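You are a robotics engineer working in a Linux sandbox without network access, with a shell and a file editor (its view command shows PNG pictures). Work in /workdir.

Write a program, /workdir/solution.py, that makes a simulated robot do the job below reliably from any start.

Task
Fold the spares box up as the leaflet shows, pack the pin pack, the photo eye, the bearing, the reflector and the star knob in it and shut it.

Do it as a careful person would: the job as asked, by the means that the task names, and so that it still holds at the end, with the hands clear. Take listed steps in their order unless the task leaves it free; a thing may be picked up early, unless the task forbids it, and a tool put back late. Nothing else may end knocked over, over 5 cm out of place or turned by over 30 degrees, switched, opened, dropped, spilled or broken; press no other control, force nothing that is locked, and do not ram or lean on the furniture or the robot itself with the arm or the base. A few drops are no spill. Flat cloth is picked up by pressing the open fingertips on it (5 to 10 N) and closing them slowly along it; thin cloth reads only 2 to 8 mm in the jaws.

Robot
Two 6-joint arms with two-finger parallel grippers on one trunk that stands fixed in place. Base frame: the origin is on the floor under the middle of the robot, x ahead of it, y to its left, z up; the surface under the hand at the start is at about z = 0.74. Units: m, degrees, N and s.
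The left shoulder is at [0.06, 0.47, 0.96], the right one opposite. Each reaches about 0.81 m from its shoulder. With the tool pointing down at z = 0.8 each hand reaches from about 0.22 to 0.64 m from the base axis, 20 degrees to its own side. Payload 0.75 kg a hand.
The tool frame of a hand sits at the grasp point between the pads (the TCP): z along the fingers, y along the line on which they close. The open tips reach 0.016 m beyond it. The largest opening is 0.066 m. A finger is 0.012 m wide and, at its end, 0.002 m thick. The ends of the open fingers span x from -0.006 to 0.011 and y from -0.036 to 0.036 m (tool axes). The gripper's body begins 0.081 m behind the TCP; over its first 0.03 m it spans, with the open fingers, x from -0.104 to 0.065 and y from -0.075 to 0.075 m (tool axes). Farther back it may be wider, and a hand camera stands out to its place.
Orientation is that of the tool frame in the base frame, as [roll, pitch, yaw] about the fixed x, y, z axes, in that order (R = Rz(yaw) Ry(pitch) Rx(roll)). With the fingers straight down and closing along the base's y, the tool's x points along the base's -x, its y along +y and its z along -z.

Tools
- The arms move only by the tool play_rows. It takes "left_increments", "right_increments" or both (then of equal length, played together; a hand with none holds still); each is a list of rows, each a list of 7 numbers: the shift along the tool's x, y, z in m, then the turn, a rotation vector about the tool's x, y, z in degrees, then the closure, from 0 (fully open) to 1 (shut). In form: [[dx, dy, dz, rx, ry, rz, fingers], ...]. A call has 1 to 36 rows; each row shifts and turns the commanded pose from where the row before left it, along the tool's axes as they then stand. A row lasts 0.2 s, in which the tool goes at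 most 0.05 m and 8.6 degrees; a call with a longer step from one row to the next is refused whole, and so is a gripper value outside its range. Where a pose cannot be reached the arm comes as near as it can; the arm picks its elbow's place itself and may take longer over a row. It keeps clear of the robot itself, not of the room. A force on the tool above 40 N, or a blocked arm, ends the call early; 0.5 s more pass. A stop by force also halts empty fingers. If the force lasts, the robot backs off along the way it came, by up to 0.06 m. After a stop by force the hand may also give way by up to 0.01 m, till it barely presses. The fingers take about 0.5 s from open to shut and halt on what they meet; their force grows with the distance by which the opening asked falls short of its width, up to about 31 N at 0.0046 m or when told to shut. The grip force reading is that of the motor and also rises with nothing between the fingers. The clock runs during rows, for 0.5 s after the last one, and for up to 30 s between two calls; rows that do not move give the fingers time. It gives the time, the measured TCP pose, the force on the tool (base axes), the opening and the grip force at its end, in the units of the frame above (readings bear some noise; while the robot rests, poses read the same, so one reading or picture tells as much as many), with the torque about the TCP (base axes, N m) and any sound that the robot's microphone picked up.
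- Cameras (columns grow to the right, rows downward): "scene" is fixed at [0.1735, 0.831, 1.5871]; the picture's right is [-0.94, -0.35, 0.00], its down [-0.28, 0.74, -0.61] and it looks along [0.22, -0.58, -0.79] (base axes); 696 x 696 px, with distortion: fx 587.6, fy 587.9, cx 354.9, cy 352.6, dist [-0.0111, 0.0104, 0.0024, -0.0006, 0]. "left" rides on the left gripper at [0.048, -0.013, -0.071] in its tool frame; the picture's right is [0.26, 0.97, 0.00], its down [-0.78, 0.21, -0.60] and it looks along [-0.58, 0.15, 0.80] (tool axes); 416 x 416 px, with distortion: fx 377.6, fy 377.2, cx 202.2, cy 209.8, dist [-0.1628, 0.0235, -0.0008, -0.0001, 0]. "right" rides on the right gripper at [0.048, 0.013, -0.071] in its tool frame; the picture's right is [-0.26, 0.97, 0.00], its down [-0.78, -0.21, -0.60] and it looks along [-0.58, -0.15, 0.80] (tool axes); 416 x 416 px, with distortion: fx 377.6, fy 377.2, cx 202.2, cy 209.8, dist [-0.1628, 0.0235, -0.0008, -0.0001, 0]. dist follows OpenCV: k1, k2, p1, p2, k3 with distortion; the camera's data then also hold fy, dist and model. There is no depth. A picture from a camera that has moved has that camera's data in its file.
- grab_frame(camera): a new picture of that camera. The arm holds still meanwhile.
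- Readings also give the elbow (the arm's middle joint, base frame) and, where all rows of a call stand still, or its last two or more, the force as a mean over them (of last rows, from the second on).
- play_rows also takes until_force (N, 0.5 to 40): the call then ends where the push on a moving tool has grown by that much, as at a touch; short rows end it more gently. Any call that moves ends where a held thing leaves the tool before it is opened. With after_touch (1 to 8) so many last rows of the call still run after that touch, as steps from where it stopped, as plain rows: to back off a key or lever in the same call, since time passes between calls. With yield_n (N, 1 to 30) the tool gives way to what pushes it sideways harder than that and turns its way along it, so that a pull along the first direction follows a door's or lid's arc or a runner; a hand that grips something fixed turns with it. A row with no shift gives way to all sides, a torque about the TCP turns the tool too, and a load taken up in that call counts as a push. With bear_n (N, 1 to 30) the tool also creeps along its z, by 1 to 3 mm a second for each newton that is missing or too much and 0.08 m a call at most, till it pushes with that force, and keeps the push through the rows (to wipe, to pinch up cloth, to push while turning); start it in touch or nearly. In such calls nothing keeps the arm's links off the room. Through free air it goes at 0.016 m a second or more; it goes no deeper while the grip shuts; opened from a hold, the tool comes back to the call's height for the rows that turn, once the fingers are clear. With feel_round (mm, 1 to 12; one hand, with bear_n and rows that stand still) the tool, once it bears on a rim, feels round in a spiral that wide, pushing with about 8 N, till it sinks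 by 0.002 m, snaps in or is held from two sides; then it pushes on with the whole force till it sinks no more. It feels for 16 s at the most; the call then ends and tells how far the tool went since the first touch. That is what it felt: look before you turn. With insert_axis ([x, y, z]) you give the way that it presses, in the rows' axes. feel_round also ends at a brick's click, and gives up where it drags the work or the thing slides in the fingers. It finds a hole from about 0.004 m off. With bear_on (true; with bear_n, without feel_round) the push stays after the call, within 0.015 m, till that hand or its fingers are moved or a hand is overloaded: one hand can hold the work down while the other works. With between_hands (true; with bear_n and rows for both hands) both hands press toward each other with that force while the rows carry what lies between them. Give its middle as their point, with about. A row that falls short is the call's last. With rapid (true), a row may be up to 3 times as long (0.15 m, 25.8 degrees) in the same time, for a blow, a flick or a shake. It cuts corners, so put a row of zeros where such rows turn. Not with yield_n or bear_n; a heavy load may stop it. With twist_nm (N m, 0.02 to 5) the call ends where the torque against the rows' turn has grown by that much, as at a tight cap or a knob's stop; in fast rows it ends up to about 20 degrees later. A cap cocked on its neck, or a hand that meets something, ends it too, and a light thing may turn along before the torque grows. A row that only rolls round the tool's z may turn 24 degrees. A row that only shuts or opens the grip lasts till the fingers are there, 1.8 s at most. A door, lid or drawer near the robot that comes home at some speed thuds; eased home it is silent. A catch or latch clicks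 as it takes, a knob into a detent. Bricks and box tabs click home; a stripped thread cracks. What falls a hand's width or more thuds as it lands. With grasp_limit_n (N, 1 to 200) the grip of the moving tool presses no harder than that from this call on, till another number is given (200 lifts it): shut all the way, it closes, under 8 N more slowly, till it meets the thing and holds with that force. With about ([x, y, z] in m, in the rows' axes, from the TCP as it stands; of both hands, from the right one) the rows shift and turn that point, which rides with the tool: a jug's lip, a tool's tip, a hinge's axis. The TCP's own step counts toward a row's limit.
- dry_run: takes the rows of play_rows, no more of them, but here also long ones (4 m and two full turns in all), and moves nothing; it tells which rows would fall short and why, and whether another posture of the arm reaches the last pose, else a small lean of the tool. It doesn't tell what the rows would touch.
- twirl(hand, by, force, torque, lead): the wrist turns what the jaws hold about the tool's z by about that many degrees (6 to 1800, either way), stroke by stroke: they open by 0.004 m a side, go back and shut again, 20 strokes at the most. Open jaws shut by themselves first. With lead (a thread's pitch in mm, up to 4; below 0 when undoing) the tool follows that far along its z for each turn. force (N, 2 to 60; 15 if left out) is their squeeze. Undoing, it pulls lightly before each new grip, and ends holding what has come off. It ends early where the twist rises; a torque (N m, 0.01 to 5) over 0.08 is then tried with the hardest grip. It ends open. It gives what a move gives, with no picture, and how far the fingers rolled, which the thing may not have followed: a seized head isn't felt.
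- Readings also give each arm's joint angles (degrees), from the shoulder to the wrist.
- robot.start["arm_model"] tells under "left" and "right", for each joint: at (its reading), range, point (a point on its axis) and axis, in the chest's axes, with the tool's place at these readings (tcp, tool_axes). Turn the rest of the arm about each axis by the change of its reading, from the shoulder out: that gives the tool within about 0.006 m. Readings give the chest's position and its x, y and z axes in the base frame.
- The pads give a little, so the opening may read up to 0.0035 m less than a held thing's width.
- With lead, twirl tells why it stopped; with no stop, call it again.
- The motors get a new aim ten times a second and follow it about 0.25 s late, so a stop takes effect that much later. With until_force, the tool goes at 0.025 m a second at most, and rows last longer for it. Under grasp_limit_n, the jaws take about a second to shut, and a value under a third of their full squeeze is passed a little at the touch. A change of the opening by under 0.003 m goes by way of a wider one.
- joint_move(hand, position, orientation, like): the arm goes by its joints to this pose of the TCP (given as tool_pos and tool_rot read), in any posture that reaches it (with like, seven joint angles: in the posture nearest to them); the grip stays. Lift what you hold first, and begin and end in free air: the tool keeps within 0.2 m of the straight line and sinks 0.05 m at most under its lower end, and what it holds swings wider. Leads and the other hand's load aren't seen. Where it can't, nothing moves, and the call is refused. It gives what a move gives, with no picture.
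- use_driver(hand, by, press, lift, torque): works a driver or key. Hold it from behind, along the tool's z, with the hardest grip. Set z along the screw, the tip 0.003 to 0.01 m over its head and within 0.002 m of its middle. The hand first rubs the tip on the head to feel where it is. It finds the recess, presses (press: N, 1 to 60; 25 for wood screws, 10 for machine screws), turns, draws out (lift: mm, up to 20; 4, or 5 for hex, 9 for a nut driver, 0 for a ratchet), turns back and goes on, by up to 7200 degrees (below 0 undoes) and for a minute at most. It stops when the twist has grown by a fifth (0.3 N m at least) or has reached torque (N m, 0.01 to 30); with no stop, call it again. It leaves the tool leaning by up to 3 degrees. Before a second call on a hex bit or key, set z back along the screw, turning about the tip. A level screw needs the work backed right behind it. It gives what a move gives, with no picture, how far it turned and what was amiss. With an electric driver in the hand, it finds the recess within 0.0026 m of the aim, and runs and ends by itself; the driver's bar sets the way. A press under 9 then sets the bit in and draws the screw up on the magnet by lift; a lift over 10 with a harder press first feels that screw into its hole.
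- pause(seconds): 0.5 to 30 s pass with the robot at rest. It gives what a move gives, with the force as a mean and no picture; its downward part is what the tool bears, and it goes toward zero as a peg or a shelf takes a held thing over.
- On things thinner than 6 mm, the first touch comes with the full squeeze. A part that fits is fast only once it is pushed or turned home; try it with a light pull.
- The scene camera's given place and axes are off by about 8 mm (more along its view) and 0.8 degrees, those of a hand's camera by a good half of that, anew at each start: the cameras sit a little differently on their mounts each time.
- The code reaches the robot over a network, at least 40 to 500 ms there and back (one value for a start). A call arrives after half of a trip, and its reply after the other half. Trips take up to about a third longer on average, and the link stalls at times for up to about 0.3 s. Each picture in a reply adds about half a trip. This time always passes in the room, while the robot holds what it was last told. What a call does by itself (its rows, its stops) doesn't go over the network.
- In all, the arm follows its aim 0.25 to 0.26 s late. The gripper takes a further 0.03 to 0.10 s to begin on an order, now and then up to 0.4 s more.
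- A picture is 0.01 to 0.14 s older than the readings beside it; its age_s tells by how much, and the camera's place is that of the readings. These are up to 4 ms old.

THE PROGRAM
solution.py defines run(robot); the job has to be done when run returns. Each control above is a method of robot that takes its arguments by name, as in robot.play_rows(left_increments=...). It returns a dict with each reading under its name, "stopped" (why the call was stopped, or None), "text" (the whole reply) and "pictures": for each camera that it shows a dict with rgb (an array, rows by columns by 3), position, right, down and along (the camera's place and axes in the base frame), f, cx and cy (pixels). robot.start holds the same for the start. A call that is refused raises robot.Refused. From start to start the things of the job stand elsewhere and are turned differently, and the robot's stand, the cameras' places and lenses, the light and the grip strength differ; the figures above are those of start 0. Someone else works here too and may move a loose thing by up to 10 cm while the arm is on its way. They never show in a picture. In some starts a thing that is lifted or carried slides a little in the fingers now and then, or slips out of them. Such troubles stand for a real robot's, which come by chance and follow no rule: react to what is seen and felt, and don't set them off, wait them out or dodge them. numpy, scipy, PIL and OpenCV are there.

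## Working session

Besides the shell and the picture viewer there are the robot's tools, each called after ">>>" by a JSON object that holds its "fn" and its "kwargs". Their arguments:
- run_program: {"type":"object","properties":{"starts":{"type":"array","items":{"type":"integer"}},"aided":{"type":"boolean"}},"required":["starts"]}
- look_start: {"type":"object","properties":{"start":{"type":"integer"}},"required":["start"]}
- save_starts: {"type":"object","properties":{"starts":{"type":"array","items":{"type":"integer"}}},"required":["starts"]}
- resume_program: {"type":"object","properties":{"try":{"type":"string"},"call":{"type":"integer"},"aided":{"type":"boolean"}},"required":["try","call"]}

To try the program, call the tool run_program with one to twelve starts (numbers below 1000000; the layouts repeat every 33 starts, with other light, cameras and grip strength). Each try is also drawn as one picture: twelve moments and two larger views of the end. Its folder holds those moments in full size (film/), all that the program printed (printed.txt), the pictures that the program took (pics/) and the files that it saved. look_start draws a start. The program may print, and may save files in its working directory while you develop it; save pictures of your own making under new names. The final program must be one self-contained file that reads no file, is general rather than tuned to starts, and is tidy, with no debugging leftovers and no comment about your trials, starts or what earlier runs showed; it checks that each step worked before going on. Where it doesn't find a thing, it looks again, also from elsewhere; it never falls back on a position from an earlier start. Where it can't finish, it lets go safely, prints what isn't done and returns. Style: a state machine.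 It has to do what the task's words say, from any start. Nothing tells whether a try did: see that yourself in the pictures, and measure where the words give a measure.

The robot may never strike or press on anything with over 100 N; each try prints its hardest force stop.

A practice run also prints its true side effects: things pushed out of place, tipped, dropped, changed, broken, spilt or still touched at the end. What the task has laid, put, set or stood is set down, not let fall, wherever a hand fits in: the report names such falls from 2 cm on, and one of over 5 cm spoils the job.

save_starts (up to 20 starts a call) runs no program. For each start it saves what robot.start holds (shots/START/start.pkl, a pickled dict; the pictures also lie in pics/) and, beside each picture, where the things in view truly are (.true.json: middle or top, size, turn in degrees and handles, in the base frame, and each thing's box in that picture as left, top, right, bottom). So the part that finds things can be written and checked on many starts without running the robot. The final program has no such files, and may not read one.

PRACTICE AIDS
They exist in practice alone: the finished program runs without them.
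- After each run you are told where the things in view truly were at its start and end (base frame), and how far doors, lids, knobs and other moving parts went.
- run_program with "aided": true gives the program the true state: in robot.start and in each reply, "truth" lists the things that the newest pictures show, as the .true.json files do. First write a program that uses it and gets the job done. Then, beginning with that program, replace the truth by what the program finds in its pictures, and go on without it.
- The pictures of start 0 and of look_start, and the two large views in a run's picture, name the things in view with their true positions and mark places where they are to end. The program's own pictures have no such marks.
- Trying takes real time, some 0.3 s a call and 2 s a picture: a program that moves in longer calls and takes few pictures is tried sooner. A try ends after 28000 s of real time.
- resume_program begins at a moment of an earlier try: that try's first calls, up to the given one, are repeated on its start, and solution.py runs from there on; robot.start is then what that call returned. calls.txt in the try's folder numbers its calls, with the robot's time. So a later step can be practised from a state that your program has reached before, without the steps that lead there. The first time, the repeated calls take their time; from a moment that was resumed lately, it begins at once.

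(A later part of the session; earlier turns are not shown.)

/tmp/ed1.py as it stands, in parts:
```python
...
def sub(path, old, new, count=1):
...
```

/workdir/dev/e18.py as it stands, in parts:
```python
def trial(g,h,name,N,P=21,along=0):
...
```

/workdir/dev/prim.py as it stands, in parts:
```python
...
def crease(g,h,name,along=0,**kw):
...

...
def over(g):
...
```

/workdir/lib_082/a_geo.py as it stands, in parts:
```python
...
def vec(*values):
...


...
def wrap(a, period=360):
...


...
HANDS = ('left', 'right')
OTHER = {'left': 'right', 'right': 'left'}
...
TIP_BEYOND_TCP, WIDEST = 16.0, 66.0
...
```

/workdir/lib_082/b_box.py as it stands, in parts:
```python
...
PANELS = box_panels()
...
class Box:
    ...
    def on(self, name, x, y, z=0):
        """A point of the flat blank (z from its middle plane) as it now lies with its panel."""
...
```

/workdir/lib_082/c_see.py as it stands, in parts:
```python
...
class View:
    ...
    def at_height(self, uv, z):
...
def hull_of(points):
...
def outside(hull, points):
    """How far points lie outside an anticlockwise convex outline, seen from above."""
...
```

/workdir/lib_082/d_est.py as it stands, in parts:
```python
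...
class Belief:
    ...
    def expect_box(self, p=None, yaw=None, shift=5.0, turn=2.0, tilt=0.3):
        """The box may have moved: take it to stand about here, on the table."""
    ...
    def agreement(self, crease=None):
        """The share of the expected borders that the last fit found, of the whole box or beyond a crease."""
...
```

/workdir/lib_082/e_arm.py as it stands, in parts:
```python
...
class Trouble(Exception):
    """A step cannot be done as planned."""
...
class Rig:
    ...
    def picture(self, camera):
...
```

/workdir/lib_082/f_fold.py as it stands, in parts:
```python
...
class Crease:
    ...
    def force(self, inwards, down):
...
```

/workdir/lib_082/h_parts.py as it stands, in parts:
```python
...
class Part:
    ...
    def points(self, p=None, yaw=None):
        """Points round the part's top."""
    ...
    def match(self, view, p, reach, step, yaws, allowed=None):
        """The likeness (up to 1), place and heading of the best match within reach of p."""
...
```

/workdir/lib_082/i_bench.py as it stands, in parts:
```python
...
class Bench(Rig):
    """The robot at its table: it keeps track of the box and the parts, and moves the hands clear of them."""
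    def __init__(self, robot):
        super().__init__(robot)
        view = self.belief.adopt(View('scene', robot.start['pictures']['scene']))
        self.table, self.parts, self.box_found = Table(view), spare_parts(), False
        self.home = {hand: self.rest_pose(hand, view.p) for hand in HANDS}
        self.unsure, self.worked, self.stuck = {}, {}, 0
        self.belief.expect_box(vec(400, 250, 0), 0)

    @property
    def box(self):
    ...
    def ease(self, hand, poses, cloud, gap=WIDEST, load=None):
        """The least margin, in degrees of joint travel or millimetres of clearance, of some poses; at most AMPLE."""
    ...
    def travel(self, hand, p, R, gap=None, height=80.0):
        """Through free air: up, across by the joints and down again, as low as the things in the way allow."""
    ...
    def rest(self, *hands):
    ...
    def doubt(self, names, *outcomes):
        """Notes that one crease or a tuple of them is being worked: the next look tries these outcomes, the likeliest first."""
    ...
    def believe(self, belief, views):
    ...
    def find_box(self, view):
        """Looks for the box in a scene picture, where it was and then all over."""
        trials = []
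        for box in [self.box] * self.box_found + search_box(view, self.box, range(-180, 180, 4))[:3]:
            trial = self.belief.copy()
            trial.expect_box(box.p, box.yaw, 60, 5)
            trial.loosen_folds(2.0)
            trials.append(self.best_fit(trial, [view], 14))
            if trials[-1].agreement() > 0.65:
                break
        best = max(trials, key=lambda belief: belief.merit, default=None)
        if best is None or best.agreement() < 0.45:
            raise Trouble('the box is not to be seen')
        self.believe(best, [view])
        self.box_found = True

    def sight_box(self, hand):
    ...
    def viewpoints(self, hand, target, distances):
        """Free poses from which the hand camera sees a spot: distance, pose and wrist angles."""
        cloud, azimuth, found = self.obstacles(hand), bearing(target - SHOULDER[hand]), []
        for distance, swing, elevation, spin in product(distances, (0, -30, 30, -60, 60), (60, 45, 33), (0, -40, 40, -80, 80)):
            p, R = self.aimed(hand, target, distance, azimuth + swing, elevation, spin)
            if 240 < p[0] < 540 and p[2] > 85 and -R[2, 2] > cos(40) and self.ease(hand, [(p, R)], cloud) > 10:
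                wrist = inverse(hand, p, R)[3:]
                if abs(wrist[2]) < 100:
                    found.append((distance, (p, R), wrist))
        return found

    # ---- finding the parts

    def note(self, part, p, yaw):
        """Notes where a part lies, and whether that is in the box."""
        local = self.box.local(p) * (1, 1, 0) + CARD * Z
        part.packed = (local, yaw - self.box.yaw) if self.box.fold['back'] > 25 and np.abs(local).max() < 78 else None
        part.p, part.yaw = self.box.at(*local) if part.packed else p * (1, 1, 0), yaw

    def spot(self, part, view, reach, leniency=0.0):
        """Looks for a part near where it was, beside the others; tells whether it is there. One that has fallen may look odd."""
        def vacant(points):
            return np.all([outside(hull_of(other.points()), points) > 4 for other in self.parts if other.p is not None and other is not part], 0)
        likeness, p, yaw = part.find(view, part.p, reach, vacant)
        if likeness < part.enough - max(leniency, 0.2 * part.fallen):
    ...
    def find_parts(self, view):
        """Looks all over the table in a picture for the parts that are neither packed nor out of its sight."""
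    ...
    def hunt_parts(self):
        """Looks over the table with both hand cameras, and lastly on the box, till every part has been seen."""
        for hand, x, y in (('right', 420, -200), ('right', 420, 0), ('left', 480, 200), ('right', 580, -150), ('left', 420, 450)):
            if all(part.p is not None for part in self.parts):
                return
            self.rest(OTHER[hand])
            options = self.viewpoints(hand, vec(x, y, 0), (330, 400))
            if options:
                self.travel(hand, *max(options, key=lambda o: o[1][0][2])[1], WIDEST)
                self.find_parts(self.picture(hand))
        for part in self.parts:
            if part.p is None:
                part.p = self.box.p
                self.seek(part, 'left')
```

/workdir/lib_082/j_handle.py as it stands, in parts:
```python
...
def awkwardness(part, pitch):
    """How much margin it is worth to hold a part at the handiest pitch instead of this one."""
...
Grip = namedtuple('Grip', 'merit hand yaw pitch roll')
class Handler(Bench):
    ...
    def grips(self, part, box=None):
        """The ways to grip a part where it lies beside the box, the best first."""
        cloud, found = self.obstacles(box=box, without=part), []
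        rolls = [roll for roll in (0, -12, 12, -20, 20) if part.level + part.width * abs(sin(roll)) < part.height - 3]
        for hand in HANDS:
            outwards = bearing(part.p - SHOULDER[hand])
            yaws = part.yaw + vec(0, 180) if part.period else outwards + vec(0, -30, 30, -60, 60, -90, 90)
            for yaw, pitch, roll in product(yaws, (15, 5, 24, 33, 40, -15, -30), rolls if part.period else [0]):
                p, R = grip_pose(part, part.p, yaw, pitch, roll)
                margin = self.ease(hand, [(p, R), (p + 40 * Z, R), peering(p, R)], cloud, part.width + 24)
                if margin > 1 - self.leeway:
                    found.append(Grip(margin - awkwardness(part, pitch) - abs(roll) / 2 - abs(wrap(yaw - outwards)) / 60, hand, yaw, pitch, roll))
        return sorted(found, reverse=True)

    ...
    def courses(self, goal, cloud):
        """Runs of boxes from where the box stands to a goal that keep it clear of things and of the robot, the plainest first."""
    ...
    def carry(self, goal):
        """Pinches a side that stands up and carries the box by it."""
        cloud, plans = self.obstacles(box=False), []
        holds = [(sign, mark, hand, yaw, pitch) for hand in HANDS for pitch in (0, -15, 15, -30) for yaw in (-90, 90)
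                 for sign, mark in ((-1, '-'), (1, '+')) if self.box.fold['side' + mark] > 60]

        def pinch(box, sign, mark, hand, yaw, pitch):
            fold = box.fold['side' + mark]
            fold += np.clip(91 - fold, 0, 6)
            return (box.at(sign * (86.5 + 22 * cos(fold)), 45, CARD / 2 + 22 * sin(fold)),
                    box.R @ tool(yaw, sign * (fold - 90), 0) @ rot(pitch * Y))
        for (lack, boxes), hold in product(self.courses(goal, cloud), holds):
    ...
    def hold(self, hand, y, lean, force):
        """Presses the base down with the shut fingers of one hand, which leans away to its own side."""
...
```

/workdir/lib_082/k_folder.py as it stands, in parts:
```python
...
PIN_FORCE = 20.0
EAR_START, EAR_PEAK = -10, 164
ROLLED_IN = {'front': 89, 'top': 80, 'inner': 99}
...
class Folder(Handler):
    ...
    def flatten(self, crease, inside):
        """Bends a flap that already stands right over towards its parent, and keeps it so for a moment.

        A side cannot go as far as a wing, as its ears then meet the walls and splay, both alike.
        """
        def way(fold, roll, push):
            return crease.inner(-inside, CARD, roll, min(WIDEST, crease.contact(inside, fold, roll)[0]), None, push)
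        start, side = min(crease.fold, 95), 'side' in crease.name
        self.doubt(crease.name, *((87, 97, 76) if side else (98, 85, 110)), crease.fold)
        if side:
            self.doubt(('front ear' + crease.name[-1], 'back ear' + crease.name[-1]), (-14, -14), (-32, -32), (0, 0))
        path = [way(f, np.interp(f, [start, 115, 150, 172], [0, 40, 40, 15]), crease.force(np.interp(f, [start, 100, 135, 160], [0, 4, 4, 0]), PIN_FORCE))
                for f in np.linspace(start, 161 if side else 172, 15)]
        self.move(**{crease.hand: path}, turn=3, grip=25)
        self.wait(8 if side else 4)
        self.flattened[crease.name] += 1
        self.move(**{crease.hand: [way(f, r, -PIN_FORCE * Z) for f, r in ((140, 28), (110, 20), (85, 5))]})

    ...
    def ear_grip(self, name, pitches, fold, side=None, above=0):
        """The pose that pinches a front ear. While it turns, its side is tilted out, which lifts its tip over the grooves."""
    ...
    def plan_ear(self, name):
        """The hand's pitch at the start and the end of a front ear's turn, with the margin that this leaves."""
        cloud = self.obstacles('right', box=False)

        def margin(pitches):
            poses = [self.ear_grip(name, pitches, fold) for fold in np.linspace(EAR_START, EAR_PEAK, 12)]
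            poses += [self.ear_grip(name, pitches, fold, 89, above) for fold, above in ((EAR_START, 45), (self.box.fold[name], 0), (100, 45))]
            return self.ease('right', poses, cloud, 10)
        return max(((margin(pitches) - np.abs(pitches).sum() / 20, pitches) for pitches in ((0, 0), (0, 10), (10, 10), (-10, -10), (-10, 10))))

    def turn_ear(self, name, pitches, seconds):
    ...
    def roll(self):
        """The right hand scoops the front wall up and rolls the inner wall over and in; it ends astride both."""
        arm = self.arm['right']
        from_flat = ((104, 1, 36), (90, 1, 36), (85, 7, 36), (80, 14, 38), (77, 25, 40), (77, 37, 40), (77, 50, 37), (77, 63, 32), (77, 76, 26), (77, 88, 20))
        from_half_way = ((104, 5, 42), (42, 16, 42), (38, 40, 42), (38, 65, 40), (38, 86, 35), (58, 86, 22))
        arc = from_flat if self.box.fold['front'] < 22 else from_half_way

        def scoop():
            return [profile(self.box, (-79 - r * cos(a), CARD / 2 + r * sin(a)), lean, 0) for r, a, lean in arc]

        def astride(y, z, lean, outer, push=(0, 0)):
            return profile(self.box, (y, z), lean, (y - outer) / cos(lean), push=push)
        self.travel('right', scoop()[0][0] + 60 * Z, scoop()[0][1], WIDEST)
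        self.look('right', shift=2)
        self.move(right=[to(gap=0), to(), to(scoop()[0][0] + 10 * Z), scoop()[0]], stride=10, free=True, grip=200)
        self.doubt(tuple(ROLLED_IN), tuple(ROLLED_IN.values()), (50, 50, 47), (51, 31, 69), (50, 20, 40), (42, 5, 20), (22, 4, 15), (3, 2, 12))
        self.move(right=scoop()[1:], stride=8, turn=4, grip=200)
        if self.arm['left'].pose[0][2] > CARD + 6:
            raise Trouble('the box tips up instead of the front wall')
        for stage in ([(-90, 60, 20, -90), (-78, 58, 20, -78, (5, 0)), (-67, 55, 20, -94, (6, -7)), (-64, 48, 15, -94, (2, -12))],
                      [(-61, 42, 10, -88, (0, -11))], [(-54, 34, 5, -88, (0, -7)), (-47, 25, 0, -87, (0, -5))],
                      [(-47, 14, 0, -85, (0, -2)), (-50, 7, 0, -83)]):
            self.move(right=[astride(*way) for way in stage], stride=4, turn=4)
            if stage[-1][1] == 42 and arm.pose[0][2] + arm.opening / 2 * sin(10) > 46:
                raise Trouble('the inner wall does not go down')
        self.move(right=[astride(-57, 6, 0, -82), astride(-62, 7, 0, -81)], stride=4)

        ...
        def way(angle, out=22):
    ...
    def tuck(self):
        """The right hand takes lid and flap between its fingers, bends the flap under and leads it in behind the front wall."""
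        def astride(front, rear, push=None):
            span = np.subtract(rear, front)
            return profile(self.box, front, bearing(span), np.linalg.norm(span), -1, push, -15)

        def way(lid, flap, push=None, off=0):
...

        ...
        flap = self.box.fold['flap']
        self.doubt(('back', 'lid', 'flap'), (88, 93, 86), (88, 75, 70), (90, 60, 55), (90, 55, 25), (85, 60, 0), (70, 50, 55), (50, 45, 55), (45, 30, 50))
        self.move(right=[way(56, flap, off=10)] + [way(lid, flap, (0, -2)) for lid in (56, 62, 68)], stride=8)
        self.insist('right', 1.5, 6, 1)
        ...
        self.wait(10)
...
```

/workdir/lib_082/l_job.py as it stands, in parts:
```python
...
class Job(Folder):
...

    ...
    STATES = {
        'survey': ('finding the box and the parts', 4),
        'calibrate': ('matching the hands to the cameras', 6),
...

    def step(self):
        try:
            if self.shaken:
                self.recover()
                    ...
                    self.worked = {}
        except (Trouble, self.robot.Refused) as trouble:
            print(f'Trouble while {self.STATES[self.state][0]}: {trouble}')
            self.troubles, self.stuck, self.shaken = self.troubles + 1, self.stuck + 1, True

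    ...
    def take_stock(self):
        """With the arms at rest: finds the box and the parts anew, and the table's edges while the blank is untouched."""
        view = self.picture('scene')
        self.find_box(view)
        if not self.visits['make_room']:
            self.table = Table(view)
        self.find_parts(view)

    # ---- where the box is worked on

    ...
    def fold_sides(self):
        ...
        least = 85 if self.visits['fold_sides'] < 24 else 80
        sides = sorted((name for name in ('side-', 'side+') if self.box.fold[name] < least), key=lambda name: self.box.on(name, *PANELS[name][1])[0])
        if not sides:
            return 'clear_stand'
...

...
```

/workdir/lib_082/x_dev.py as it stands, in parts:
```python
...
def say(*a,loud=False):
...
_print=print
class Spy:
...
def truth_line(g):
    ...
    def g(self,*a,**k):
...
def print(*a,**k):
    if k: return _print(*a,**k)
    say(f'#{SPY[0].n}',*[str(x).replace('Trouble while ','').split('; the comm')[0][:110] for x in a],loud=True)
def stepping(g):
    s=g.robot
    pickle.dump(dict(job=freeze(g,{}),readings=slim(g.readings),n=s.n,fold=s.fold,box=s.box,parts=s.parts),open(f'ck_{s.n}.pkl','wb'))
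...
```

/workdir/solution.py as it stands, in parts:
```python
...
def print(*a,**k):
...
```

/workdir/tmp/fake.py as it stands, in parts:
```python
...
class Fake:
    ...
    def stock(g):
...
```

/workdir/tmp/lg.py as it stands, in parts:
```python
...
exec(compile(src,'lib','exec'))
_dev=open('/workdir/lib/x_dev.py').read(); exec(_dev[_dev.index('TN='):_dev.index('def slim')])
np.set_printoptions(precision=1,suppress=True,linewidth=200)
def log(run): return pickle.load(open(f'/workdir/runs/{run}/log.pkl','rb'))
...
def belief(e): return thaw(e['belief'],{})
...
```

```bash
cd /workdir; cat lib/a_geo.py lib/b_box.py lib/g_find.py
```

```text
import copy
import re
from collections import Counter, namedtuple
from itertools import product

import cv2
import numpy as np
from scipy.spatial.transform import Rotation

# Lengths are in millimetres and angles in degrees; heights count from the table top.
TABLE_HEIGHT = 740.0
X, Y, Z = np.eye(3)


# ---------------------------------------------------------------- geometry

def vec(*values):
    return np.array(values, float)


def unit(v):
    return np.asarray(v, float) / np.linalg.norm(v)


def rot(v):
    """The rotation matrix of a rotation vector."""
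    return cv2.Rodrigues(np.radians(np.asarray(v, float)))[0]


def rotvec(R):
    return Rotation.from_matrix(R).as_rotvec(degrees=True)


def heading(a):
    return vec(np.cos(np.radians(a)), np.sin(np.radians(a)), 0)


def bearing(v):
    return np.degrees(np.arctan2(v[1], v[0]))


def wrap(a, period=360):
    return (a + period / 2) % period - period / 2


def sin(a):
    return np.sin(np.radians(a))


def cos(a):
    return np.cos(np.radians(a))


def from_metres(p):
    return np.array(p, float) * 1000 - TABLE_HEIGHT * Z


def tool(yaw, lean=0, towards=0):
    """Fingers down with the hand camera looking towards the heading yaw; the tips then swing by lean towards a heading."""
    return rot(-lean * heading(towards + 90)) @ rot(yaw * Z) @ np.diag([-1., 1, -1])


# ---------------------------------------------------------------- arm kinematics (poses are those of the fingertips)

HANDS = ('left', 'right')
OTHER = {'left': 'right', 'right': 'left'}
MIRROR = {'left': -1, 'right': 1}
SHOULDER = {'left': vec(60, 470, 220), 'right': vec(60, -470, 220)}
UPPER_ARM, FOREARM, HAND_LENGTH, BEND = 305.9, 300.0, 215.7, 11.31
TIP_BEYOND_TCP, WIDEST = 16.0, 66.0


def chain(hand, q):
    """Points on the six joint axes, the axes, and the pose of the fingertips."""
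    m = MIRROR[hand]
    waist = rot(m * q[0] * Z)
    fore = waist @ rot((q[1] + q[2]) * Y)
    rolled = fore @ rot(m * q[3] * Z)
    R = rolled @ rot(q[4] * Y) @ rot(m * q[5] * Z)
    elbow = SHOULDER[hand] + UPPER_ARM * (waist @ rot((q[1] + BEND) * Y))[:, 2]
    wrist = elbow + FOREARM * fore[:, 2]
    points = np.array([SHOULDER[hand], SHOULDER[hand], elbow, wrist, wrist, wrist])
    axes = np.array([m * Z, waist[:, 1], waist[:, 1], m * fore[:, 2], rolled[:, 1], m * R[:, 2]])
    return points, axes, wrist + HAND_LENGTH * R[:, 2], R


def forward(hand, q):
    return chain(hand, q)[2:]


def jacobian(hand, q):
    """Shift of the tips (mm) and turn of the hand (degrees) for one degree of each joint."""
    points, axes, p, _ = chain(hand, q)
    return np.radians(np.cross(axes, p - points)).T, axes.T


def inverse(hand, p, R):
    """The six joint angles of a pose, or None where the arm is too short or too long."""
    m = MIRROR[hand]
    w = p - HAND_LENGTH * R[:, 2] - SHOULDER[hand]
    d = np.linalg.norm(w)
    if not 10 < d < UPPER_ARM + FOREARM - 0.1:
        return None
    slope = np.degrees(np.arccos(w[2] / d))
    a = slope - np.degrees(np.arccos((UPPER_ARM ** 2 + d * d - FOREARM ** 2) / (2 * UPPER_ARM * d)))
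    b = slope + np.degrees(np.arccos((FOREARM ** 2 + d * d - UPPER_ARM ** 2) / (2 * FOREARM * d)))
    M = (rot(bearing(w) * Z) @ rot(b * Y)).T @ R
    return vec(m * bearing(w), a - BEND, b - a + BEND, m * bearing(M[:, 2]),
               np.degrees(np.arccos(np.clip(M[2, 2], -1, 1))), m * bearing([-M[2, 0], M[2, 1]]))


def room(hand, p, R):
    """How many degrees a pose leaves before the nearest joint limit or straight joint (below 0: out of reach)."""
    q = inverse(hand, p, R)
    if q is None:
        return -10 - abs(np.linalg.norm(p - HAND_LENGTH * R[:, 2] - SHOULDER[hand]) - UPPER_ARM - FOREARM)
    return min((q - vec(-175, -104, 20, -175, 6, -175)).min(), (vec(175, 70, 178, 175, 126, 175) - q).min())


def stoop(hand, p, R):
    """A margin for how far the upper arm can still sink from a reachable pose; it may stall a little short of its limit."""
    return 2 * (66 - inverse(hand, p, R)[1])


BODY_FRONT, BODY_TOP, PLATFORM_EDGE, LINK_RADIUS = 177.0, 185.0, 157.0, 35.0
CORNERS = np.array(list(product((0, 1), repeat=3)))


def hand_blocks(gap):
    """Blocks (lowest and highest corner, in tool axes from the fingertips) that hold the fingers, gripper and camera."""
    half = gap / 2
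    return np.array([((-6, -half - 8, -14), (11, half + 8, 0)), ((-8, -half - 19, -40), (11, half + 19, -14)),
                     ((-12, -0.6 * half - 30, -97), (12, 0.6 * half + 30, -40)), ((-25, -75, -135), (25, 75, -97)),
                     ((-104, -27, -150), (-25, 27, -100)), ((25, -32, -110), (65, 32, -73)), ((-35, -35, -230), (35, 35, -135))])


def block_corners(blocks, p, R):
    return p + (blocks[:, :1] + CORNERS * (blocks[:, 1:] - blocks[:, :1])) @ R.T


def distance_to_line(points, start, end):
    way = end - start
    along = np.clip((points - start) @ way / (way @ way), 0, 1)
    return np.linalg.norm(points - start - along[..., None] * way, axis=-1)


def clearance(hand, p, R, blocks, cloud):
    """How far a reachable pose keeps hand and forearm from a cloud of points, the robot's body and the table."""
    corners = block_corners(blocks, p, R)
    body = np.maximum(corners[..., 0] - BODY_FRONT, corners[..., 2] - BODY_TOP).min()
    local = ((cloud - p) @ R)[:, None]
    things = np.linalg.norm(np.maximum(0, np.maximum(blocks[:, 0] - local, local - blocks[:, 1])), axis=2).min()
    elbow, wrist = chain(hand, inverse(hand, p, R))[0][2:4]
    return min(body, corners[3:7, :, 2].min(), things - 3, distance_to_line(cloud, elbow, wrist).min() - LINK_RADIUS)


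# ---------------------------------------------------------------- the box

CARD = 3.0


def both_ways(half):
    """An outline from its half on the +x side."""
    return half + [(-x, y) for x, y in reversed(half)]


def box_panels():
    """Each panel of the flat blank: its parent, a point of its crease, the way out from the crease, its outline.

    The base is centred on the origin and +y points to the lid. Names end in + or - by their side of the x axis.
    """
    panels = {
        'base': (None, (0, 0), (0, 0), both_ways([(86.5, -79), (86.5, 79)])),
        'front': ('base', (0, -79), (0, -1), both_ways([(87.2, -126.3), (87.2, -84), (86, -79)])),
        'top': ('front', (0, -124), (0, -1), both_ways([(83.3, -131), (83.3, -124)])),
        'inner': ('top', (0, -131), (0, -1), both_ways([(80.2, -175), (83.5, -131)])),
        'back': ('base', (0, 79), (0, 1), both_ways([(85.7, 79), (85.7, 124)])),
        'lid': ('back', (0, 124), (0, 1), both_ways([(82.5, 124), (82.5, 272.5)])),
        'flap': ('lid', (0, 272.5), (0, 1), both_ways([(77, 272.5), (65.5, 310)])),
    }
    paired = {
        'side': ('base', (86.5, 0), (1, 0), [(86.5, -76), (131.5, -76), (131.5, 76), (86.5, 76)]),
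        'front ear': ('side', (109, -76), (0, -1), [(88.5, -136), (119.5, -136), (129.5, -115), (129.5, -76), (88.5, -76)]),
        'back ear': ('side', (109, 76), (0, 1), [(88.5, 76), (129.5, 76), (129.5, 109), (119, 129), (88.5, 129)]),
        'wing': ('lid', (82.5, 200), (1, 0), [(82.5, 130), (94, 135), (103, 145), (119, 172), (119, 252), (82.5, 267)]),
    }
    for sign, mark in ((1, '+'), (-1, '-')):
        for name, (parent, at, out, outline) in paired.items():
            panels[name + mark] = (parent + mark if parent in paired else parent, (sign * at[0], at[1]),
                                   (sign * out[0], out[1]), [(sign * x, y) for x, y in outline][::sign])
    return panels


PANELS = box_panels()
NAMES = list(PANELS)
CREASES = NAMES[1:]


def carried_by(name):
    """The creases between the base and a panel."""
    return [] if name == 'base' else [name] + carried_by(PANELS[name][0])


class Box:
    """Where the box stands (p: the middle of the base's underside, R: its axes) and how far each crease is folded."""

    def __init__(self, p, R, fold=None):
        self.p, self.R = np.array(p, float), np.array(R, float)
        self.fold = {**dict.fromkeys(CREASES, 0.0), **(fold or {})}

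    def but(self, fold=None):
        return Box(self.p, self.R, {**self.fold, **(fold or {})})

    @property
    def yaw(self):
        return bearing(self.R[:, 0])

    def at(self, x, y, z=0):
        return self.p + self.R @ vec(x, y, z)

    def local(self, point):
        return (point - self.p) @ self.R

    def frames(self):
        """For each panel the turn and shift that take the flat blank's middle plane to its place."""
        frames = {'base': (self.R, self.at(0, 0, CARD / 2))}
        for name in CREASES:
            parent, at, out, _ = PANELS[name]
            R, t = frames[parent]
            turn = rot(self.fold[name] * vec(out[1], -out[0], 0))
            at = vec(*at, 0)
            frames[name] = R @ turn, t + R @ (at - turn @ at)
        return frames

    def on(self, name, x, y, z=0):
        """A point of the flat blank (z from its middle plane) as it now lies with its panel."""
        R, t = self.frames()[name]
        return t + R @ vec(x, y, z)


# ---------------------------------------------------------------- finding things on the table

class Raster:
    """A level grid of points: rows run along x and columns along y."""

    def __init__(self, low, high, step, z=0.0):
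        self.low, self.step, self.z = np.array(low[:2], float), step, z
        x, y = np.meshgrid(*[np.arange(low[k], high[k] + step / 2, step) for k in (0, 1)], indexing='ij')
        self.points = np.stack([x, y, np.full_like(x, z)], -1)

    def of(self, view, image):
        """An image as it falls on the grid; 0 outside the picture."""
        uv = view.project(self.points)
        values = sample(image, uv)
        values[~view.inside(uv, 1)] = 0
        return values

    def shadow(self, view, solids):
        """The cells that convex solids cover as the camera sees them."""
        mask = np.zeros(self.points.shape[:2], np.uint8)
        for solid in solids:
            cells = (view.at_height(view.project(solid), self.z)[:, :2] - self.low) / self.step
            cv2.fillConvexPoly(mask, cv2.convexHull(np.round(cells[:, ::-1] * 8).astype(np.int32)), 1, cv2.LINE_8, 3)
        return mask.astype(np.float32)


def around(p, radius, step, z=0.0):
    radius = step * np.ceil(radius / step)
    return Raster(p - radius, p + radius, step, z)


def peak_of(scores, raster):
    """The highest score, and its place to a fraction of a cell."""
    i, j = np.unravel_index(scores.argmax(), scores.shape)
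    p = raster.points[i, j].copy()
    if 0 < i < scores.shape[0] - 1 and 0 < j < scores.shape[1] - 1:
        for axis, (a, b, c) in enumerate((scores[i - 1:i + 2, j], scores[i, j - 1:j + 2])):
            p[axis] += raster.step * (a - c) / min(2 * (a - 2 * b + c), -1e-9)
    return float(scores[i, j]), p * (1, 1, 0)


def search_box(view, box, yaws):
    """Where the box, folded as it is, covers most card and least else in a picture: the best boxes first."""
    area = Raster((-150, -600), (1000, 1000), 5)
    tan, seen = area.of(view, view.tan), area.of(view, 1 - view.hidden)
    middle = (np.abs(area.points[..., 0] - 430) < 200) & (np.abs(area.points[..., 1] - 200) < 450) & (seen > 0.5)
    if middle.sum() < 100:
        return []
    limit = np.percentile(tan[middle], [8, 95]).mean()
    card = (np.clip((tan - limit) / 0.03, -1, 1) * seen - 0.05 * (1 - seen)).astype(np.float32)
    found = []
    for yaw in yaws:
        frames = Box(box.p, rot(yaw * Z), box.fold).frames()
        sheets = [np.c_[outline, np.zeros(len(outline))] @ frames[name][0].T + frames[name][1] for name, outline in SHEETS]
        shape = around(box.p, 340, 5).shadow(view, sheets)
        found.append((*peak_of(cv2.filter2D(card, -1, shape, borderType=cv2.BORDER_CONSTANT), area), yaw))
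    peaks = [f for k, f in enumerate(found) if f[0] >= max(found[k - 1][0], found[(k + 1) % len(found)][0])]
    return [Box(p, rot(yaw * Z), box.fold) for _, p, yaw in sorted(peaks, key=lambda f: -f[0])]


class Table:
    """The table's near edge and right end, and the leaflet that stands on it, from a scene picture."""

    def __init__(self, view):
        area = Raster((130, -520), (900, 800), 2)
        colour = np.log(cv2.GaussianBlur(area.of(view, view.soft), (0, 0), 1.2) + 20)
        seen = cv2.erode(area.of(view, 1 + 0 * view.hidden), disc(6)) > 0.5
        x, y = area.points[:, 0, 0], area.points[0, :, 1]
        span = (y > -200) & (y < 550)
        self.near = self.edge(colour[:, span], seen[:, span], x, 320, 295)
        span = (x > self.near + 20) & (x < 650)
        self.right = self.edge(colour[span].swapaxes(0, 1), seen[span].T, y, -170, -210)
        light = colour.min(2)
        middle = np.ix_((x > 330) & (x < 520), (y > -200) & (y < 550))
        smooth = cv2.connectedComponents((cv2.morphologyEx(light, cv2.MORPH_GRADIENT, disc(2)) < 0.06).astype(np.uint8))[1]
        bare = np.isin(smooth, 1 + np.flatnonzero(np.bincount(smooth[middle].ravel())[1:] > 1000))
        white = (light > np.median(light[middle]) + 0.2) & ~bare & (x[:, None] > 470) & (y > self.right)
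        _, labels, stats, _ = cv2.connectedComponentsWithStats(cv2.morphologyEx(white.astype(np.uint8), cv2.MORPH_OPEN, disc(3)))
        sheet = np.isin(labels, 1 + np.flatnonzero(stats[1:, cv2.CC_STAT_AREA] > 1200))
        sheet = cv2.morphologyEx(sheet.astype(np.uint8), cv2.MORPH_CLOSE, disc(30)) > 0
        self.front = np.array([(x[sheet[:, j].argmax()], y[j], 0) for j in range(0, len(y), 8) if sheet[:, j].any()]).reshape(-1, 3)
        self.leaflet = np.concatenate([self.front + vec(0.3 * z, 0, z) for z in range(0, 330, 25)]
                                      + [self.front + vec(back, 0, 20) for back in range(25, 200, 25)])

    @staticmethod
    def edge(colour, seen, along, start, otherwise):
        """Going down the first axis from a start, the first line that runs right across."""
        change = np.ma.masked_array(colour[4:] - colour[:-4], np.repeat(~seen[2:-2, :, None], 3, 2))
        strength = np.linalg.norm(np.ma.median(change, axis=1).filled(0), axis=1) * (seen[2:-2].mean(1) > 0.2)
        lines = [at for k, at in enumerate(along[2:-2]) if at < start and strength[k] > 0.06
                 and strength[k] >= strength[max(0, k - 3):k + 4].max()]
        if lines:
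            return max(lines)
        return min(otherwise, along[seen.mean(1) > 0.3].min() + 20)

    def margin(self, points):
        """How far points lie inside the table's edges."""
        return np.minimum(points[..., 0] - self.near, points[..., 1] - self.right)
```

```bash
cd /workdir; ./mk final; wc solution.py; python - <<'EOF'
import ast,re,collections
src=open('solution.py').read(); t=ast.parse(src)
names=collections.Counter(re.findall(r'[A-Za-z_][A-Za-z_0-9]*',src))
defs=[]
for n in ast.walk(t):
    if isinstance(n,(ast.FunctionDef,ast.ClassDef)): defs.append(n.name)
for n in t.body:
    if isinstance(n,ast.Assign):
        for x in ast.walk(n.targets[0]):
            if isinstance(x,ast.Name): defs.append(x.id)
print('used once:',[d for d in defs if names[d]<2])
# unused locals / args
for f in ast.walk(t):
    if isinstance(f,ast.FunctionDef):
        st={x.id for x in ast.walk(f) if isinstance(x,ast.Name) and isinstance(x.ctx,ast.Store)}|{a.arg for a in f.args.args}
        ld={x.id for x in ast.walk(f) if isinstance(x,ast.Name) and isinstance(x.ctx,ast.Load)}
        u=st-ld-{'_','self'}
        if u: print(f.name,u)
at=collections.Counter(x.attr for x in ast.walk(t) if isinstance(x,ast.Attribute) and isinstance(x.ctx,ast.Load))
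print('attrs never read:',{x.attr for x in ast.walk(t) if isinstance(x,ast.Attribute) and isinstance(x.ctx,ast.Store) and not at[x.attr]})
print(max(map(len,src.split('\n'))), sum(len(l)>140 for l in src.split('\n')))
print([l for l in src.split('\n') if re.search('truth|open\(|pickle|start [0-9]|trial[s]? showed|debug',l)])
EOF
```

```text
  2361  15194 121357 solution.py
used once: []
pinch {'hand'}
attrs never read: set()
158 9
[]<stdin>:22: SyntaxWarning: invalid escape sequence '\('
```

```bash
cd /workdir; for k in "not to be seen" "not as it was" "not where it was"; do echo "== $k"; grep -c "$k" runs/06[2-9]*/log.txt runs/082*/log.txt 2>/dev/null | grep -v ":0" | tr '\n' ' '; echo; done; cat tmp/fake.py | head -70
```

```text
== not to be seen
runs/063_start6/log.txt:4 runs/067_start46/log.txt:1 
== not as it was
runs/062_start28/log.txt:4 runs/062_start9/log.txt:3 runs/063_start11/log.txt:3 runs/063_start13/log.txt:1 runs/063_start18/log.txt:3 runs/063_start2/log.txt:1 runs/063_start6/log.txt:3 runs/063_start8/log.txt:2 runs/067_start41/log.txt:2 runs/069_start75/log.txt:11 runs/069_start78/log.txt:1 
== not where it was
runs/062_start7/log.txt:7 runs/062_start9/log.txt:1 runs/063_start15/log.txt:1 runs/067_start36/log.txt:1 runs/067_start47/log.txt:1 
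"""dry run of solution.py with an ideal robot and ideal perception. usage: fake.py START..."""
import pickle,sys,copy,numpy as np,json,os,time
from scipy.spatial.transform import Rotation as Ro
class Fake:
    class Refused(Exception): pass
    def __init__(s,n):
        s.start=pickle.load(open(f'/workdir/shots/{n}/start.pkl','rb')); s.r={k:v for k,v in s.start.items() if k not in('pictures','arm_model')}
        s.truth={t['name']:t for t in json.load(open(f'/workdir/shots/{n}/pics/000_scene.true.json'))['things']}; s.rows=0; s.pics=0; s.min={'left':2,'right':2}; s.worst=99
        s.seat={}
        for h in('left','right'):
            R=s.R(h); P=s.start['pictures'][h]; s.seat[h]={k:R.T@(np.array(P[k])-(np.array(s.r[h+'_tool_pos']) if k=='position' else 0)) for k in('position','right','down','along')}
    def R(s,h): return Ro.from_euler('xyz',s.r[h+'_tool_rot'],degrees=True).as_matrix()
    def out(s): return dict(s.r,stopped=None,text='',pictures={})
    def play_rows(s,**kw):
        for h in('left','right'):
            for row in kw.get(h+'_increments',[]):
                assert np.all(np.isfinite(row))
                R=s.R(h); s.r[h+'_tool_pos']=list(np.array(s.r[h+'_tool_pos'])+R@row[:3]); s.r[h+'_tool_rot']=list(Ro.from_matrix(R@Ro.from_rotvec(row[3:6],degrees=True).as_matrix()).as_euler('xyz',degrees=True)); s.r[h+'_opening']=max(s.min[h]/1000,0.066*(1-row[6])); s.rows+=1; s.r['time']+=0.2
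            if h+'_increments' in kw:
                a=G['SPY'][0].job.arm[h]; p,R=G['forward'](h,a.goal); s.r[h+'_tool_pos']=G['to_metres'](p-16*R[:,2]); s.r[h+'_tool_rot']=list(Ro.from_matrix(R).as_euler('xyz',degrees=True))
        s.r['left_wrist_torque']=s.r['right_wrist_torque']=[0,0,0]; s.r['left_finger_force']=s.r['right_finger_force']=10
        return s.out()
    def pause(s,**kw): return s.out()
    def grab_frame(s,camera):
        P=dict(s.start['pictures'][camera]); s.pics+=1; P['rgb']=P['rgb'][:8,:8]
        if camera!='scene':
            R=s.R(camera)
            for k,v in s.seat[camera].items(): P[k]=list(R@v+(np.array(s.r[camera+'_tool_pos']) if k=='position' else 0))
        return dict(s.out(),pictures={camera:P})
if __name__=='__main__':
    os.makedirs('/tmp/f',exist_ok=True); os.chdir('/tmp/f'); G={}; exec(compile(open('/workdir/solution.py').read(),'solution.py','exec'),G)
    def fit(s,v,w=0): s.matched=np.full(15,100); s.missed=np.zeros(15,int); s.merit=0; return s
    G['Belief'].fit=fit; G['Belief'].fit_fingertips=lambda s,v:True; G['Belief'].take_in=lambda *a:None; G['search_box']=lambda v,b,y:[b]; G['Bench'].spot=lambda s,p,v,r,l=0:True
    J=G['Job']; fm=G['from_metres']
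    def stock(g):
        if g.box_found: return
        t=f.truth['spares box']; g.belief.expect_box(fm(t['centre']),t['yaw']); g.box_found=True
        if n in (0,5,14):
            g.table.right={0:-310,5:-338,14:-216}[n]
            if n: T=g.table; T.front=np.array([(620 if n==5 else 720,y,0) for y in (range(-30,480,16) if n==5 else range(270,750,16))],float); T.leaflet=np.concatenate([T.front+(0.3*z,0,z) for z in range(0,330,25)])
        for p in g.parts:
            t=f.truth.get(p.name,{'centre':[.33,-.2,0],'yaw':0}); p.p=fm(t['centre'])*(1,1,0); p.yaw=t['yaw']
        if JIT:
            global rng; rng=np.random.default_rng(JIT*100+n); g.belief.expect_box(g.box.p+rng.normal(0,10,3),g.box.yaw+rng.normal(0,4)); hull=G['hull_of'](G['box_cloud'](g.box))
            for p in g.parts:
                for _ in range(50):
                    q=p.p+rng.normal(0,25,3)*(1,1,0); yw=p.yaw+rng.normal(0,15); pts=p.points(q,yw); ob=g.obstacles(box=False,without=p)
                    if g.table.margin(pts).min()>20 and G['outside'](hull,pts).min()>15 and np.linalg.norm(ob[:,None,:2]-pts[:,:2],axis=2).min()>30 and np.linalg.norm(q[:2]-(60,-470))<max(650,np.linalg.norm(p.p[:2]-(60,-470))): p.p,p.yaw=q,yw; break
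    JIT=int(os.environ.get('JIT',0))
    J.take_stock=stock
    take=J.take
    def take2(g,part,gr): f.min[gr.hand]=part.width; return take(g,part,gr)
    J.take=take2; sd=J.set_down
    def sd2(g,h,*a): sd(g,h,*a); f.min[h]=2; G['say']('   down',a[0])
    J.set_down=sd2; roll=J.roll; J.roll=lambda g:(roll(g),setattr(g,'clicks',2))
    G['MOST_TROUBLES']=5; G['ASSIST']=False
    for n in map(int,sys.argv[1:]):
        os.system(f'rm -rf /tmp/f/{n}; mkdir -p /tmp/f/{n}'); os.chdir(f'/tmp/f/{n}')
        f=Fake(n); G['LOG']=open(f'/tmp/f/log{n}.txt','w'); out=[]; G['_print']=lambda *a,**k:print(*a,**k) if k else out.append(' '.join(map(str,a)))
        G['run'](f); L=open(f'/tmp/f/log{n}.txt').read()
        print(n,'rows',f.rows,'pics',f.pics,'shifts',L.count(' take ')-L.count(' stow '),'carry',L.count(' carry '),'drag',L.count(' drag '),' | '.join(dict.fromkeys(o.split(' ',1)[1][:400] if 'END' not in o else o.split('real')[0] for o in out if 'folded, packed' not in o and 'Not done' not in o)),flush=True)
```

```bash
cd /workdir; grep -B8 -A8 "not to be seen" runs/067_start46/log.txt | cut -c1-170; grep -B6 -A8 "not as it was" runs/069_start78/log.txt | cut -c1-170; python - <<'EOF'
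exec(open('/workdir/tmp/lg.py').read())
import re
# agreement of the scene fits in take_stock and of all looks
A=[];B=[]
for d in sorted(glob.glob('/workdir/runs/06[89]_*')+glob.glob('/workdir/runs/082_*')):
    for l in open(d+'/log.txt'):
        m=re.match(r'\s+#(\d+) look (\S+) (\d+)/(\d+)',l)
        if m:
            a=int(m[3])/(int(m[3])+int(m[4])+5); (A if m[2]=='s' else B).append((round(a,2),d[-11:],m[1],m[2]))
print(len(A),sorted(A)[:14]); print(len(B),sorted(B)[:24])
EOF
```

```text
 #512 take pin pack [ 370.4 -333.7] right [386.   5.   0.]
   spot pin pack r True [ 378.3 -327.5] err [ 4.7 -8.5] 0 z11 tilt0
   MSG#518 stopped in row 3 (right hand): the held thing left the tool; the commanded pose is now the measured one
#518 packing the parts: stopped in row 3 (right hand): the held thing left the tool
#518 t=1083 [1552s cpu 57] recover
  #522 poor fit 122/146
  #522 poor fit 27/132
  #522 poor fit 125/196
#522 packing the parts: the box is not to be seen
  #523 look s 270/2 err[12.  -2.9] 1.2 lid=10(6) 
   spot pin pack s True [ 366.7 -332.7] err [12.3 -1.3] -2 z11 tilt0
   spot photo eye s True [ 504.8 -348.2] err [18.2  0.2] -3 z10 tilt0
   spot bearing s True [ 389.6 -250.4] err [13.4 -0.6]  z8 tilt0
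   spot reflector s True [ 470.8 -280.3] err [12.2 -2.7] 2 z8 tilt0
#523 t=1094 [1567s cpu 59] pack
 #523 stow pin pack [ 366.7 -332.7] right [386.   5.   0.] 90 5
 #523 take pin pack [ 366.7 -332.7] right [386.   5.   0.]
   spot reflector l True [561.4 411.9] err [ 6.6 -3.9] -1 z8 tilt0
 #206 take star knob [ 479.2 -107.2] right [40.9 15.   0. ]
   spot star knob r True [ 483.1 -102.8] err [ 0.9 -8.2]  z12 tilt0
 #218 carry from [406.7 318.6] 0 to [388.   2.]
  #221 poor fit 33/123
  #222 poor fit 47/505
#222 folding in the front ears: the box is not as it was
#222 t=521 [634s cpu 25] recover
  #226 look s 481/66 err[ 6.5 -4.4] -0.3 side+=85(89) back ear-=-15(-35) 
  WRONG back ear- -15->-35
   spot star knob s False [ 554. -274.] err [ -1. -11.]  z12 tilt0
#226 t=530 [643s cpu 27] fold_front_ears
 #226 carry from [379.5 328.4] 13 to [388.   2.]
  #228 look l 182/66 err[ 5.7 -4.1] -0.1 side+=85(89) back ear-=-15(-35) 
  WRONG back ear- -15->-35
112 [(0.57, '069_start75', '574', 's'), (0.57, '069_start75', '592', 's'), (0.57, '069_start75', '628', 's'), (0.58, '069_start75', '556', 's'), (0.58, '069_start75', '610', 's'), (0.58, '069_start75', '646', 's'), (0.58, '069_start75', '682', 's'), (0.58, '069_start75', '700', 's'), (0.59, '069_start75', '664', 's'), (0.59, '069_start75', '718', 's'), (0.66, '082_start58', '102', 's'), (0.66, '082_start81', '508', 's'), (0.79, '082_start83', '494', 's'), (0.81, '069_start67', '18', 's')]
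3354 [(0.48, '082_start75', '565', 'r+s'), (0.48, '082_start81', '542', 'r'), (0.48, '082_start85', '635', 'r'), (0.5, '068_start60', '348', 'l'), (0.5, '069_start72', '295', 'l'), (0.5, '082_start81', '337', 'l'), (0.51, '082_start53', '562', 'r'), (0.52, '069_start67', '622', 'r'), (0.52, '069_start69', '554', 'r'), (0.52, '069_start71', '263', 'r'), (0.52, '069_start71', '523', 'r'), (0.52, '069_start72', '227', 'r'), (0.52, '082_start58', '618', 'r'), (0.52, '082_start75', '575', 'r+s'), (0.53, '068_start52', '623', 'r'), (0.53, '068_start70', '217', 'r'), (0.53, '069_start76', '307', 'l'), (0.53, '082_start62', '254', 'r'), (0.53, '082_start62', '531', 'r'), (0.54, '068_start51', '484', 'l+s'), (0.54, '068_start61', '624', 'r'), (0.54, '069_start71', '297', 'l'), (0.54, '069_start77', '529', 'r'), (0.54, '082_start59', '512', 'r')]
```

```bash
cd /workdir; python - <<'EOF'
exec(open('/tmp/ed1.py').read())
I='lib/i_bench.py'
sub(I,"        self.belief.expect_box(vec(400, 250, 0), 0)\n","        self.belief.expect_box(view.at_height(view.centre, 0), 0)\n")
sub(I,'''        """Looks for the box in a scene picture, where it was and then all over."""''','''        """Looks for the box in a picture, where it was and then all over; tells whether it is there."""''')
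sub(I,'''        if best is None or best.agreement() < 0.45:
            raise Trouble('the box is not to be seen')
        self.believe(best, [view])
        self.box_found = True
''','''        if best is None or best.agreement() < (0.45 if view.camera == 'scene' else 0.6) or best.matched.sum() < 60:
            return False
        self.believe(best, [view])
        self.box_found = True
        return True
''')
sub(I,'''        return found

    # ---- finding the parts
''','''        return found

    def overlooks(self):
        """Pictures from one hand camera after the other that together cover the table."""
        for hand, x, y in (('right', 420, -200), ('right', 420, 0), ('left', 480, 200), ('right', 580, -150), ('left', 420, 450)):
            self.rest(OTHER[hand])
            options = self.viewpoints(hand, vec(x, y, 0), (330, 400))
            if options:
                self.travel(hand, *max(options, key=lambda o: o[1][0][2])[1], WIDEST)
                yield self.picture(hand)

    # ---- finding the parts
''')
sub(I,'''        for hand, x, y in (('right', 420, -200), ('right', 420, 0), ('left', 480, 200), ('right', 580, -150), ('left', 420, 450)):
            if all(part.p is not None for part in self.parts):
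                return
            self.rest(OTHER[hand])
            options = self.viewpoints(hand, vec(x, y, 0), (330, 400))
            if options:
                self.travel(hand, *max(options, key=lambda o: o[1][0][2])[1], WIDEST)
                self.find_parts(self.picture(hand))
''','''        views = self.overlooks()
        while any(part.p is None for part in self.parts) and (view := next(views, None)):
            self.find_parts(view)
''')
L='lib/l_job.py'
sub(L,'''        """With the arms at rest: finds the box and the parts anew, and the table's edges while the blank is untouched."""
        view = self.picture('scene')
        self.find_box(view)
''','''        """With the arms at rest: finds the box and the parts anew, and the table's edges while the blank is untouched.

        If the scene camera misses the box time and again, the hand cameras look for it.
        """
        view = self.picture('scene')
        if not (self.find_box(view) or self.stuck > 2 and any(map(self.find_box, self.overlooks()))):
            raise Trouble('the box is not to be seen')
''')
sub(L,"'survey': ('finding the box and the parts', 4)","'survey': ('finding the box and the parts', 6)")
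sub(L,'''    def step(self):
        try:''','''    def step(self):
        """Whatever goes wrong in a step, the next one first frees the hands and takes stock."""
        try:''')
sub(L,"        except (Trouble, self.robot.Refused) as trouble:\n            print(f'Trouble while {self","        except Exception as trouble:\n            print(f'Trouble while {self")
sub(L,"            except (Trouble, self.robot.Refused) as trouble:\n                print(f'Trouble while letting","            except Exception as trouble:\n                print(f'Trouble while letting")
A='lib/a_geo.py'
s=open(A).read()
open(A,'w').write('''"""Folds up the spares box, packs the five spare parts into it and shuts it.

A model of the blank is fitted to the pictures, which tells where the box stands, how far each crease is folded
and how far the arms' readings are off. The job itself is the state machine Job at the end of the file.
"""
'''+s)
J='lib/j_handle.py'
print(open(J).read().count('pinch('))
EOF
grep -n "pinch\|hold\b\|hold\[" lib/j_handle.py; awk 'length>140{print FILENAME": "FNR": "length}' lib/[a-w]*.py; grep -n "find_box" tmp/*.py | head
```

```text
5
17:    """How much margin it is worth to hold a part at the handiest pitch instead of this one."""
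203:        def pinch(box, sign, mark, hand, yaw, pitch):
208:        for (lack, boxes), hold in product(self.courses(goal, cloud), holds):
209:            plans.append((lack + self.ease(hold[2], [pinch(b, *hold) for b in [self.box] + boxes], cloud, 30), boxes, hold))
212:        margin, boxes, hold = max(plans, key=lambda plan: plan[0])
215:        hand = hold[2]
217:        p, R = pinch(self.box, *hold)
220:        p, R = pinch(self.box, *hold)
225:        path = [pinch(b, *hold) for b in [self.box] + boxes]
257:    def hold(self, hand, y, lean, force):
lib/i_bench.py: 211: 145
lib/j_handle.py: 45: 146
lib/k_folder.py: 131: 154
lib/k_folder.py: 165: 142
lib/k_folder.py: 167: 143
lib/k_folder.py: 228: 158
lib/k_folder.py: 240: 143
lib/k_folder.py: 345: 154
lib/l_job.py: 180: 149
```

```bash
cd /workdir; python - <<'EOF'
exec(open('/tmp/ed1.py').read())
J='lib/j_handle.py'
sub(J,'''        holds = [(sign, mark, hand, yaw, pitch) for hand in HANDS''','''        holds = [(hand, (sign, mark, yaw, pitch)) for hand in HANDS''')
sub(J,"def pinch(box, sign, mark, hand, yaw, pitch):","def pinch(box, sign, mark, yaw, pitch):")
sub(J,'''        for (lack, boxes), hold in product(self.courses(goal, cloud), holds):
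            plans.append((lack + self.ease(hold[2], [pinch(b, *hold) for b in [self.box] + boxes], cloud, 30), boxes, hold))
''','''        for (lack, boxes), (hand, hold) in product(self.courses(goal, cloud), holds):
            plans.append((lack + self.ease(hand, [pinch(b, *hold) for b in [self.box] + boxes], cloud, 30), boxes, hand, hold))
''')
sub(J,"margin, boxes, hold = max(plans","margin, boxes, hand, hold = max(plans")
sub(J,"        hand = hold[2]\n","")
sub(J,'''                    found.append(Grip(margin - awkwardness(part, pitch) - abs(roll) / 2 - abs(wrap(yaw - outwards)) / 60, hand, yaw, pitch, roll))
''','''                    merit = margin - awkwardness(part, pitch) - abs(roll) / 2 - abs(wrap(yaw - outwards)) / 60
                    found.append(Grip(merit, hand, yaw, pitch, roll))
''')
I='lib/i_bench.py'
sub(I,'''            return np.all([outside(hull_of(other.points()), points) > 4 for other in self.parts if other.p is not None and other is not part], 0)
''','''            others = [other for other in self.parts if other.p is not None and other is not part]
            return np.all([outside(hull_of(other.points()), points) > 4 for other in others], 0)
''')
K='lib/k_folder.py'
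sub(K,'''        path = [way(f, np.interp(f, [start, 115, 150, 172], [0, 40, 40, 15]), crease.force(np.interp(f, [start, 100, 135, 160], [0, 4, 4, 0]), PIN_FORCE))
''','''        path = [way(f, np.interp(f, [start, 115, 150, 172], [0, 40, 40, 15]),
                    crease.force(np.interp(f, [start, 100, 135, 160], [0, 4, 4, 0]), PIN_FORCE))
''')
sub(K,'''            poses += [self.ear_grip(name, pitches, fold, 89, above) for fold, above in ((EAR_START, 45), (self.box.fold[name], 0), (100, 45))]
''','''            poses += [self.ear_grip(name, pitches, fold, 89, above)
                      for fold, above in ((EAR_START, 45), (self.box.fold[name], 0), (100, 45))]
''')
sub(K,'''        return max(((margin(pitches) - np.abs(pitches).sum() / 20, pitches) for pitches in ((0, 0), (0, 10), (10, 10), (-10, -10), (-10, 10))))
''','''        return max((margin(pitches) - np.abs(pitches).sum() / 20, pitches)
                   for pitches in ((0, 0), (0, 10), (10, 10), (-10, -10), (-10, 10)))
''')
sub(K,'''        from_flat = ((104, 1, 36), (90, 1, 36), (85, 7, 36), (80, 14, 38), (77, 25, 40), (77, 37, 40), (77, 50, 37), (77, 63, 32), (77, 76, 26), (77, 88, 20))
''','''        from_flat = ((104, 1, 36), (90, 1, 36), (85, 7, 36), (80, 14, 38), (77, 25, 40),
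                     (77, 37, 40), (77, 50, 37), (77, 63, 32), (77, 76, 26), (77, 88, 20))
''')
sub(K,'''        self.doubt(tuple(ROLLED_IN), tuple(ROLLED_IN.values()), (50, 50, 47), (51, 31, 69), (50, 20, 40), (42, 5, 20), (22, 4, 15), (3, 2, 12))
''','''        self.doubt(tuple(ROLLED_IN), tuple(ROLLED_IN.values()),
                   (50, 50, 47), (51, 31, 69), (50, 20, 40), (42, 5, 20), (22, 4, 15), (3, 2, 12))
''')
sub(K,'''(88, 93, 86), (88, 75, 70), (90, 60, 55), (90, 55, 25), (85, 60, 0), (70, 50, 55)''','''(88, 93, 86), (88, 75, 70), (90, 60, 55), (90, 55, 25),
                   (85, 60, 0), (70, 50, 55)''')
L='lib/l_job.py'
sub(L,'''        sides = sorted((name for name in ('side-', 'side+') if self.box.fold[name] < least), key=lambda name: self.box.on(name, *PANELS[name][1])[0])
''','''        sides = [name for name in ('side-', 'side+') if self.box.fold[name] < least]
        sides.sort(key=lambda name: self.box.on(name, *PANELS[name][1])[0])
''')
X='lib/x_dev.py'
sub(X,"    if k: return _print(*a,**k)\n","    if k: return _print(*a,**k)\n    e=sys.exc_info()[1]\n    if e is not None and not isinstance(e,Trouble): say('EXC',traceback.format_exc()[-900:],loud=True)\n")
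EOF
awk 'length>140{print FILENAME": "FNR": "length}' lib/[a-w]*.py
cat > dev/e95.py <<'EOF'

_fb=Bench.find_box
def fb(g,view):
    if view.camera=='scene' and not g.box_found: return False
    r=_fb(g,view); say('find_box',view.camera,r,g.box.p,round(g.box.yaw),truth_line(g),loud=True); return r
Bench.find_box=fb
EOF
./mk -e dev/v4.py; tmp/fall 0 3 7 14 20 26; ./mk -s make_room -e dev/e95.py
```

```text
0 rows 3307 pics 134 shifts 5 carry 1 drag 0 END #646 t=661 
3 rows 3136 pics 133 shifts 4 carry 1 drag 0 END #632 t=627 
7 rows 3148 pics 134 shifts 5 carry 1 drag 0 END #641 t=630 
14 rows 3252 pics 133 shifts 4 carry 1 drag 0 END #633 t=650 
20 rows 3209 pics 134 shifts 5 carry 1 drag 0 END #641 t=642 
26 rows 2964 pics 135 shifts 3 carry 2 drag 0 END #626 t=593 
```

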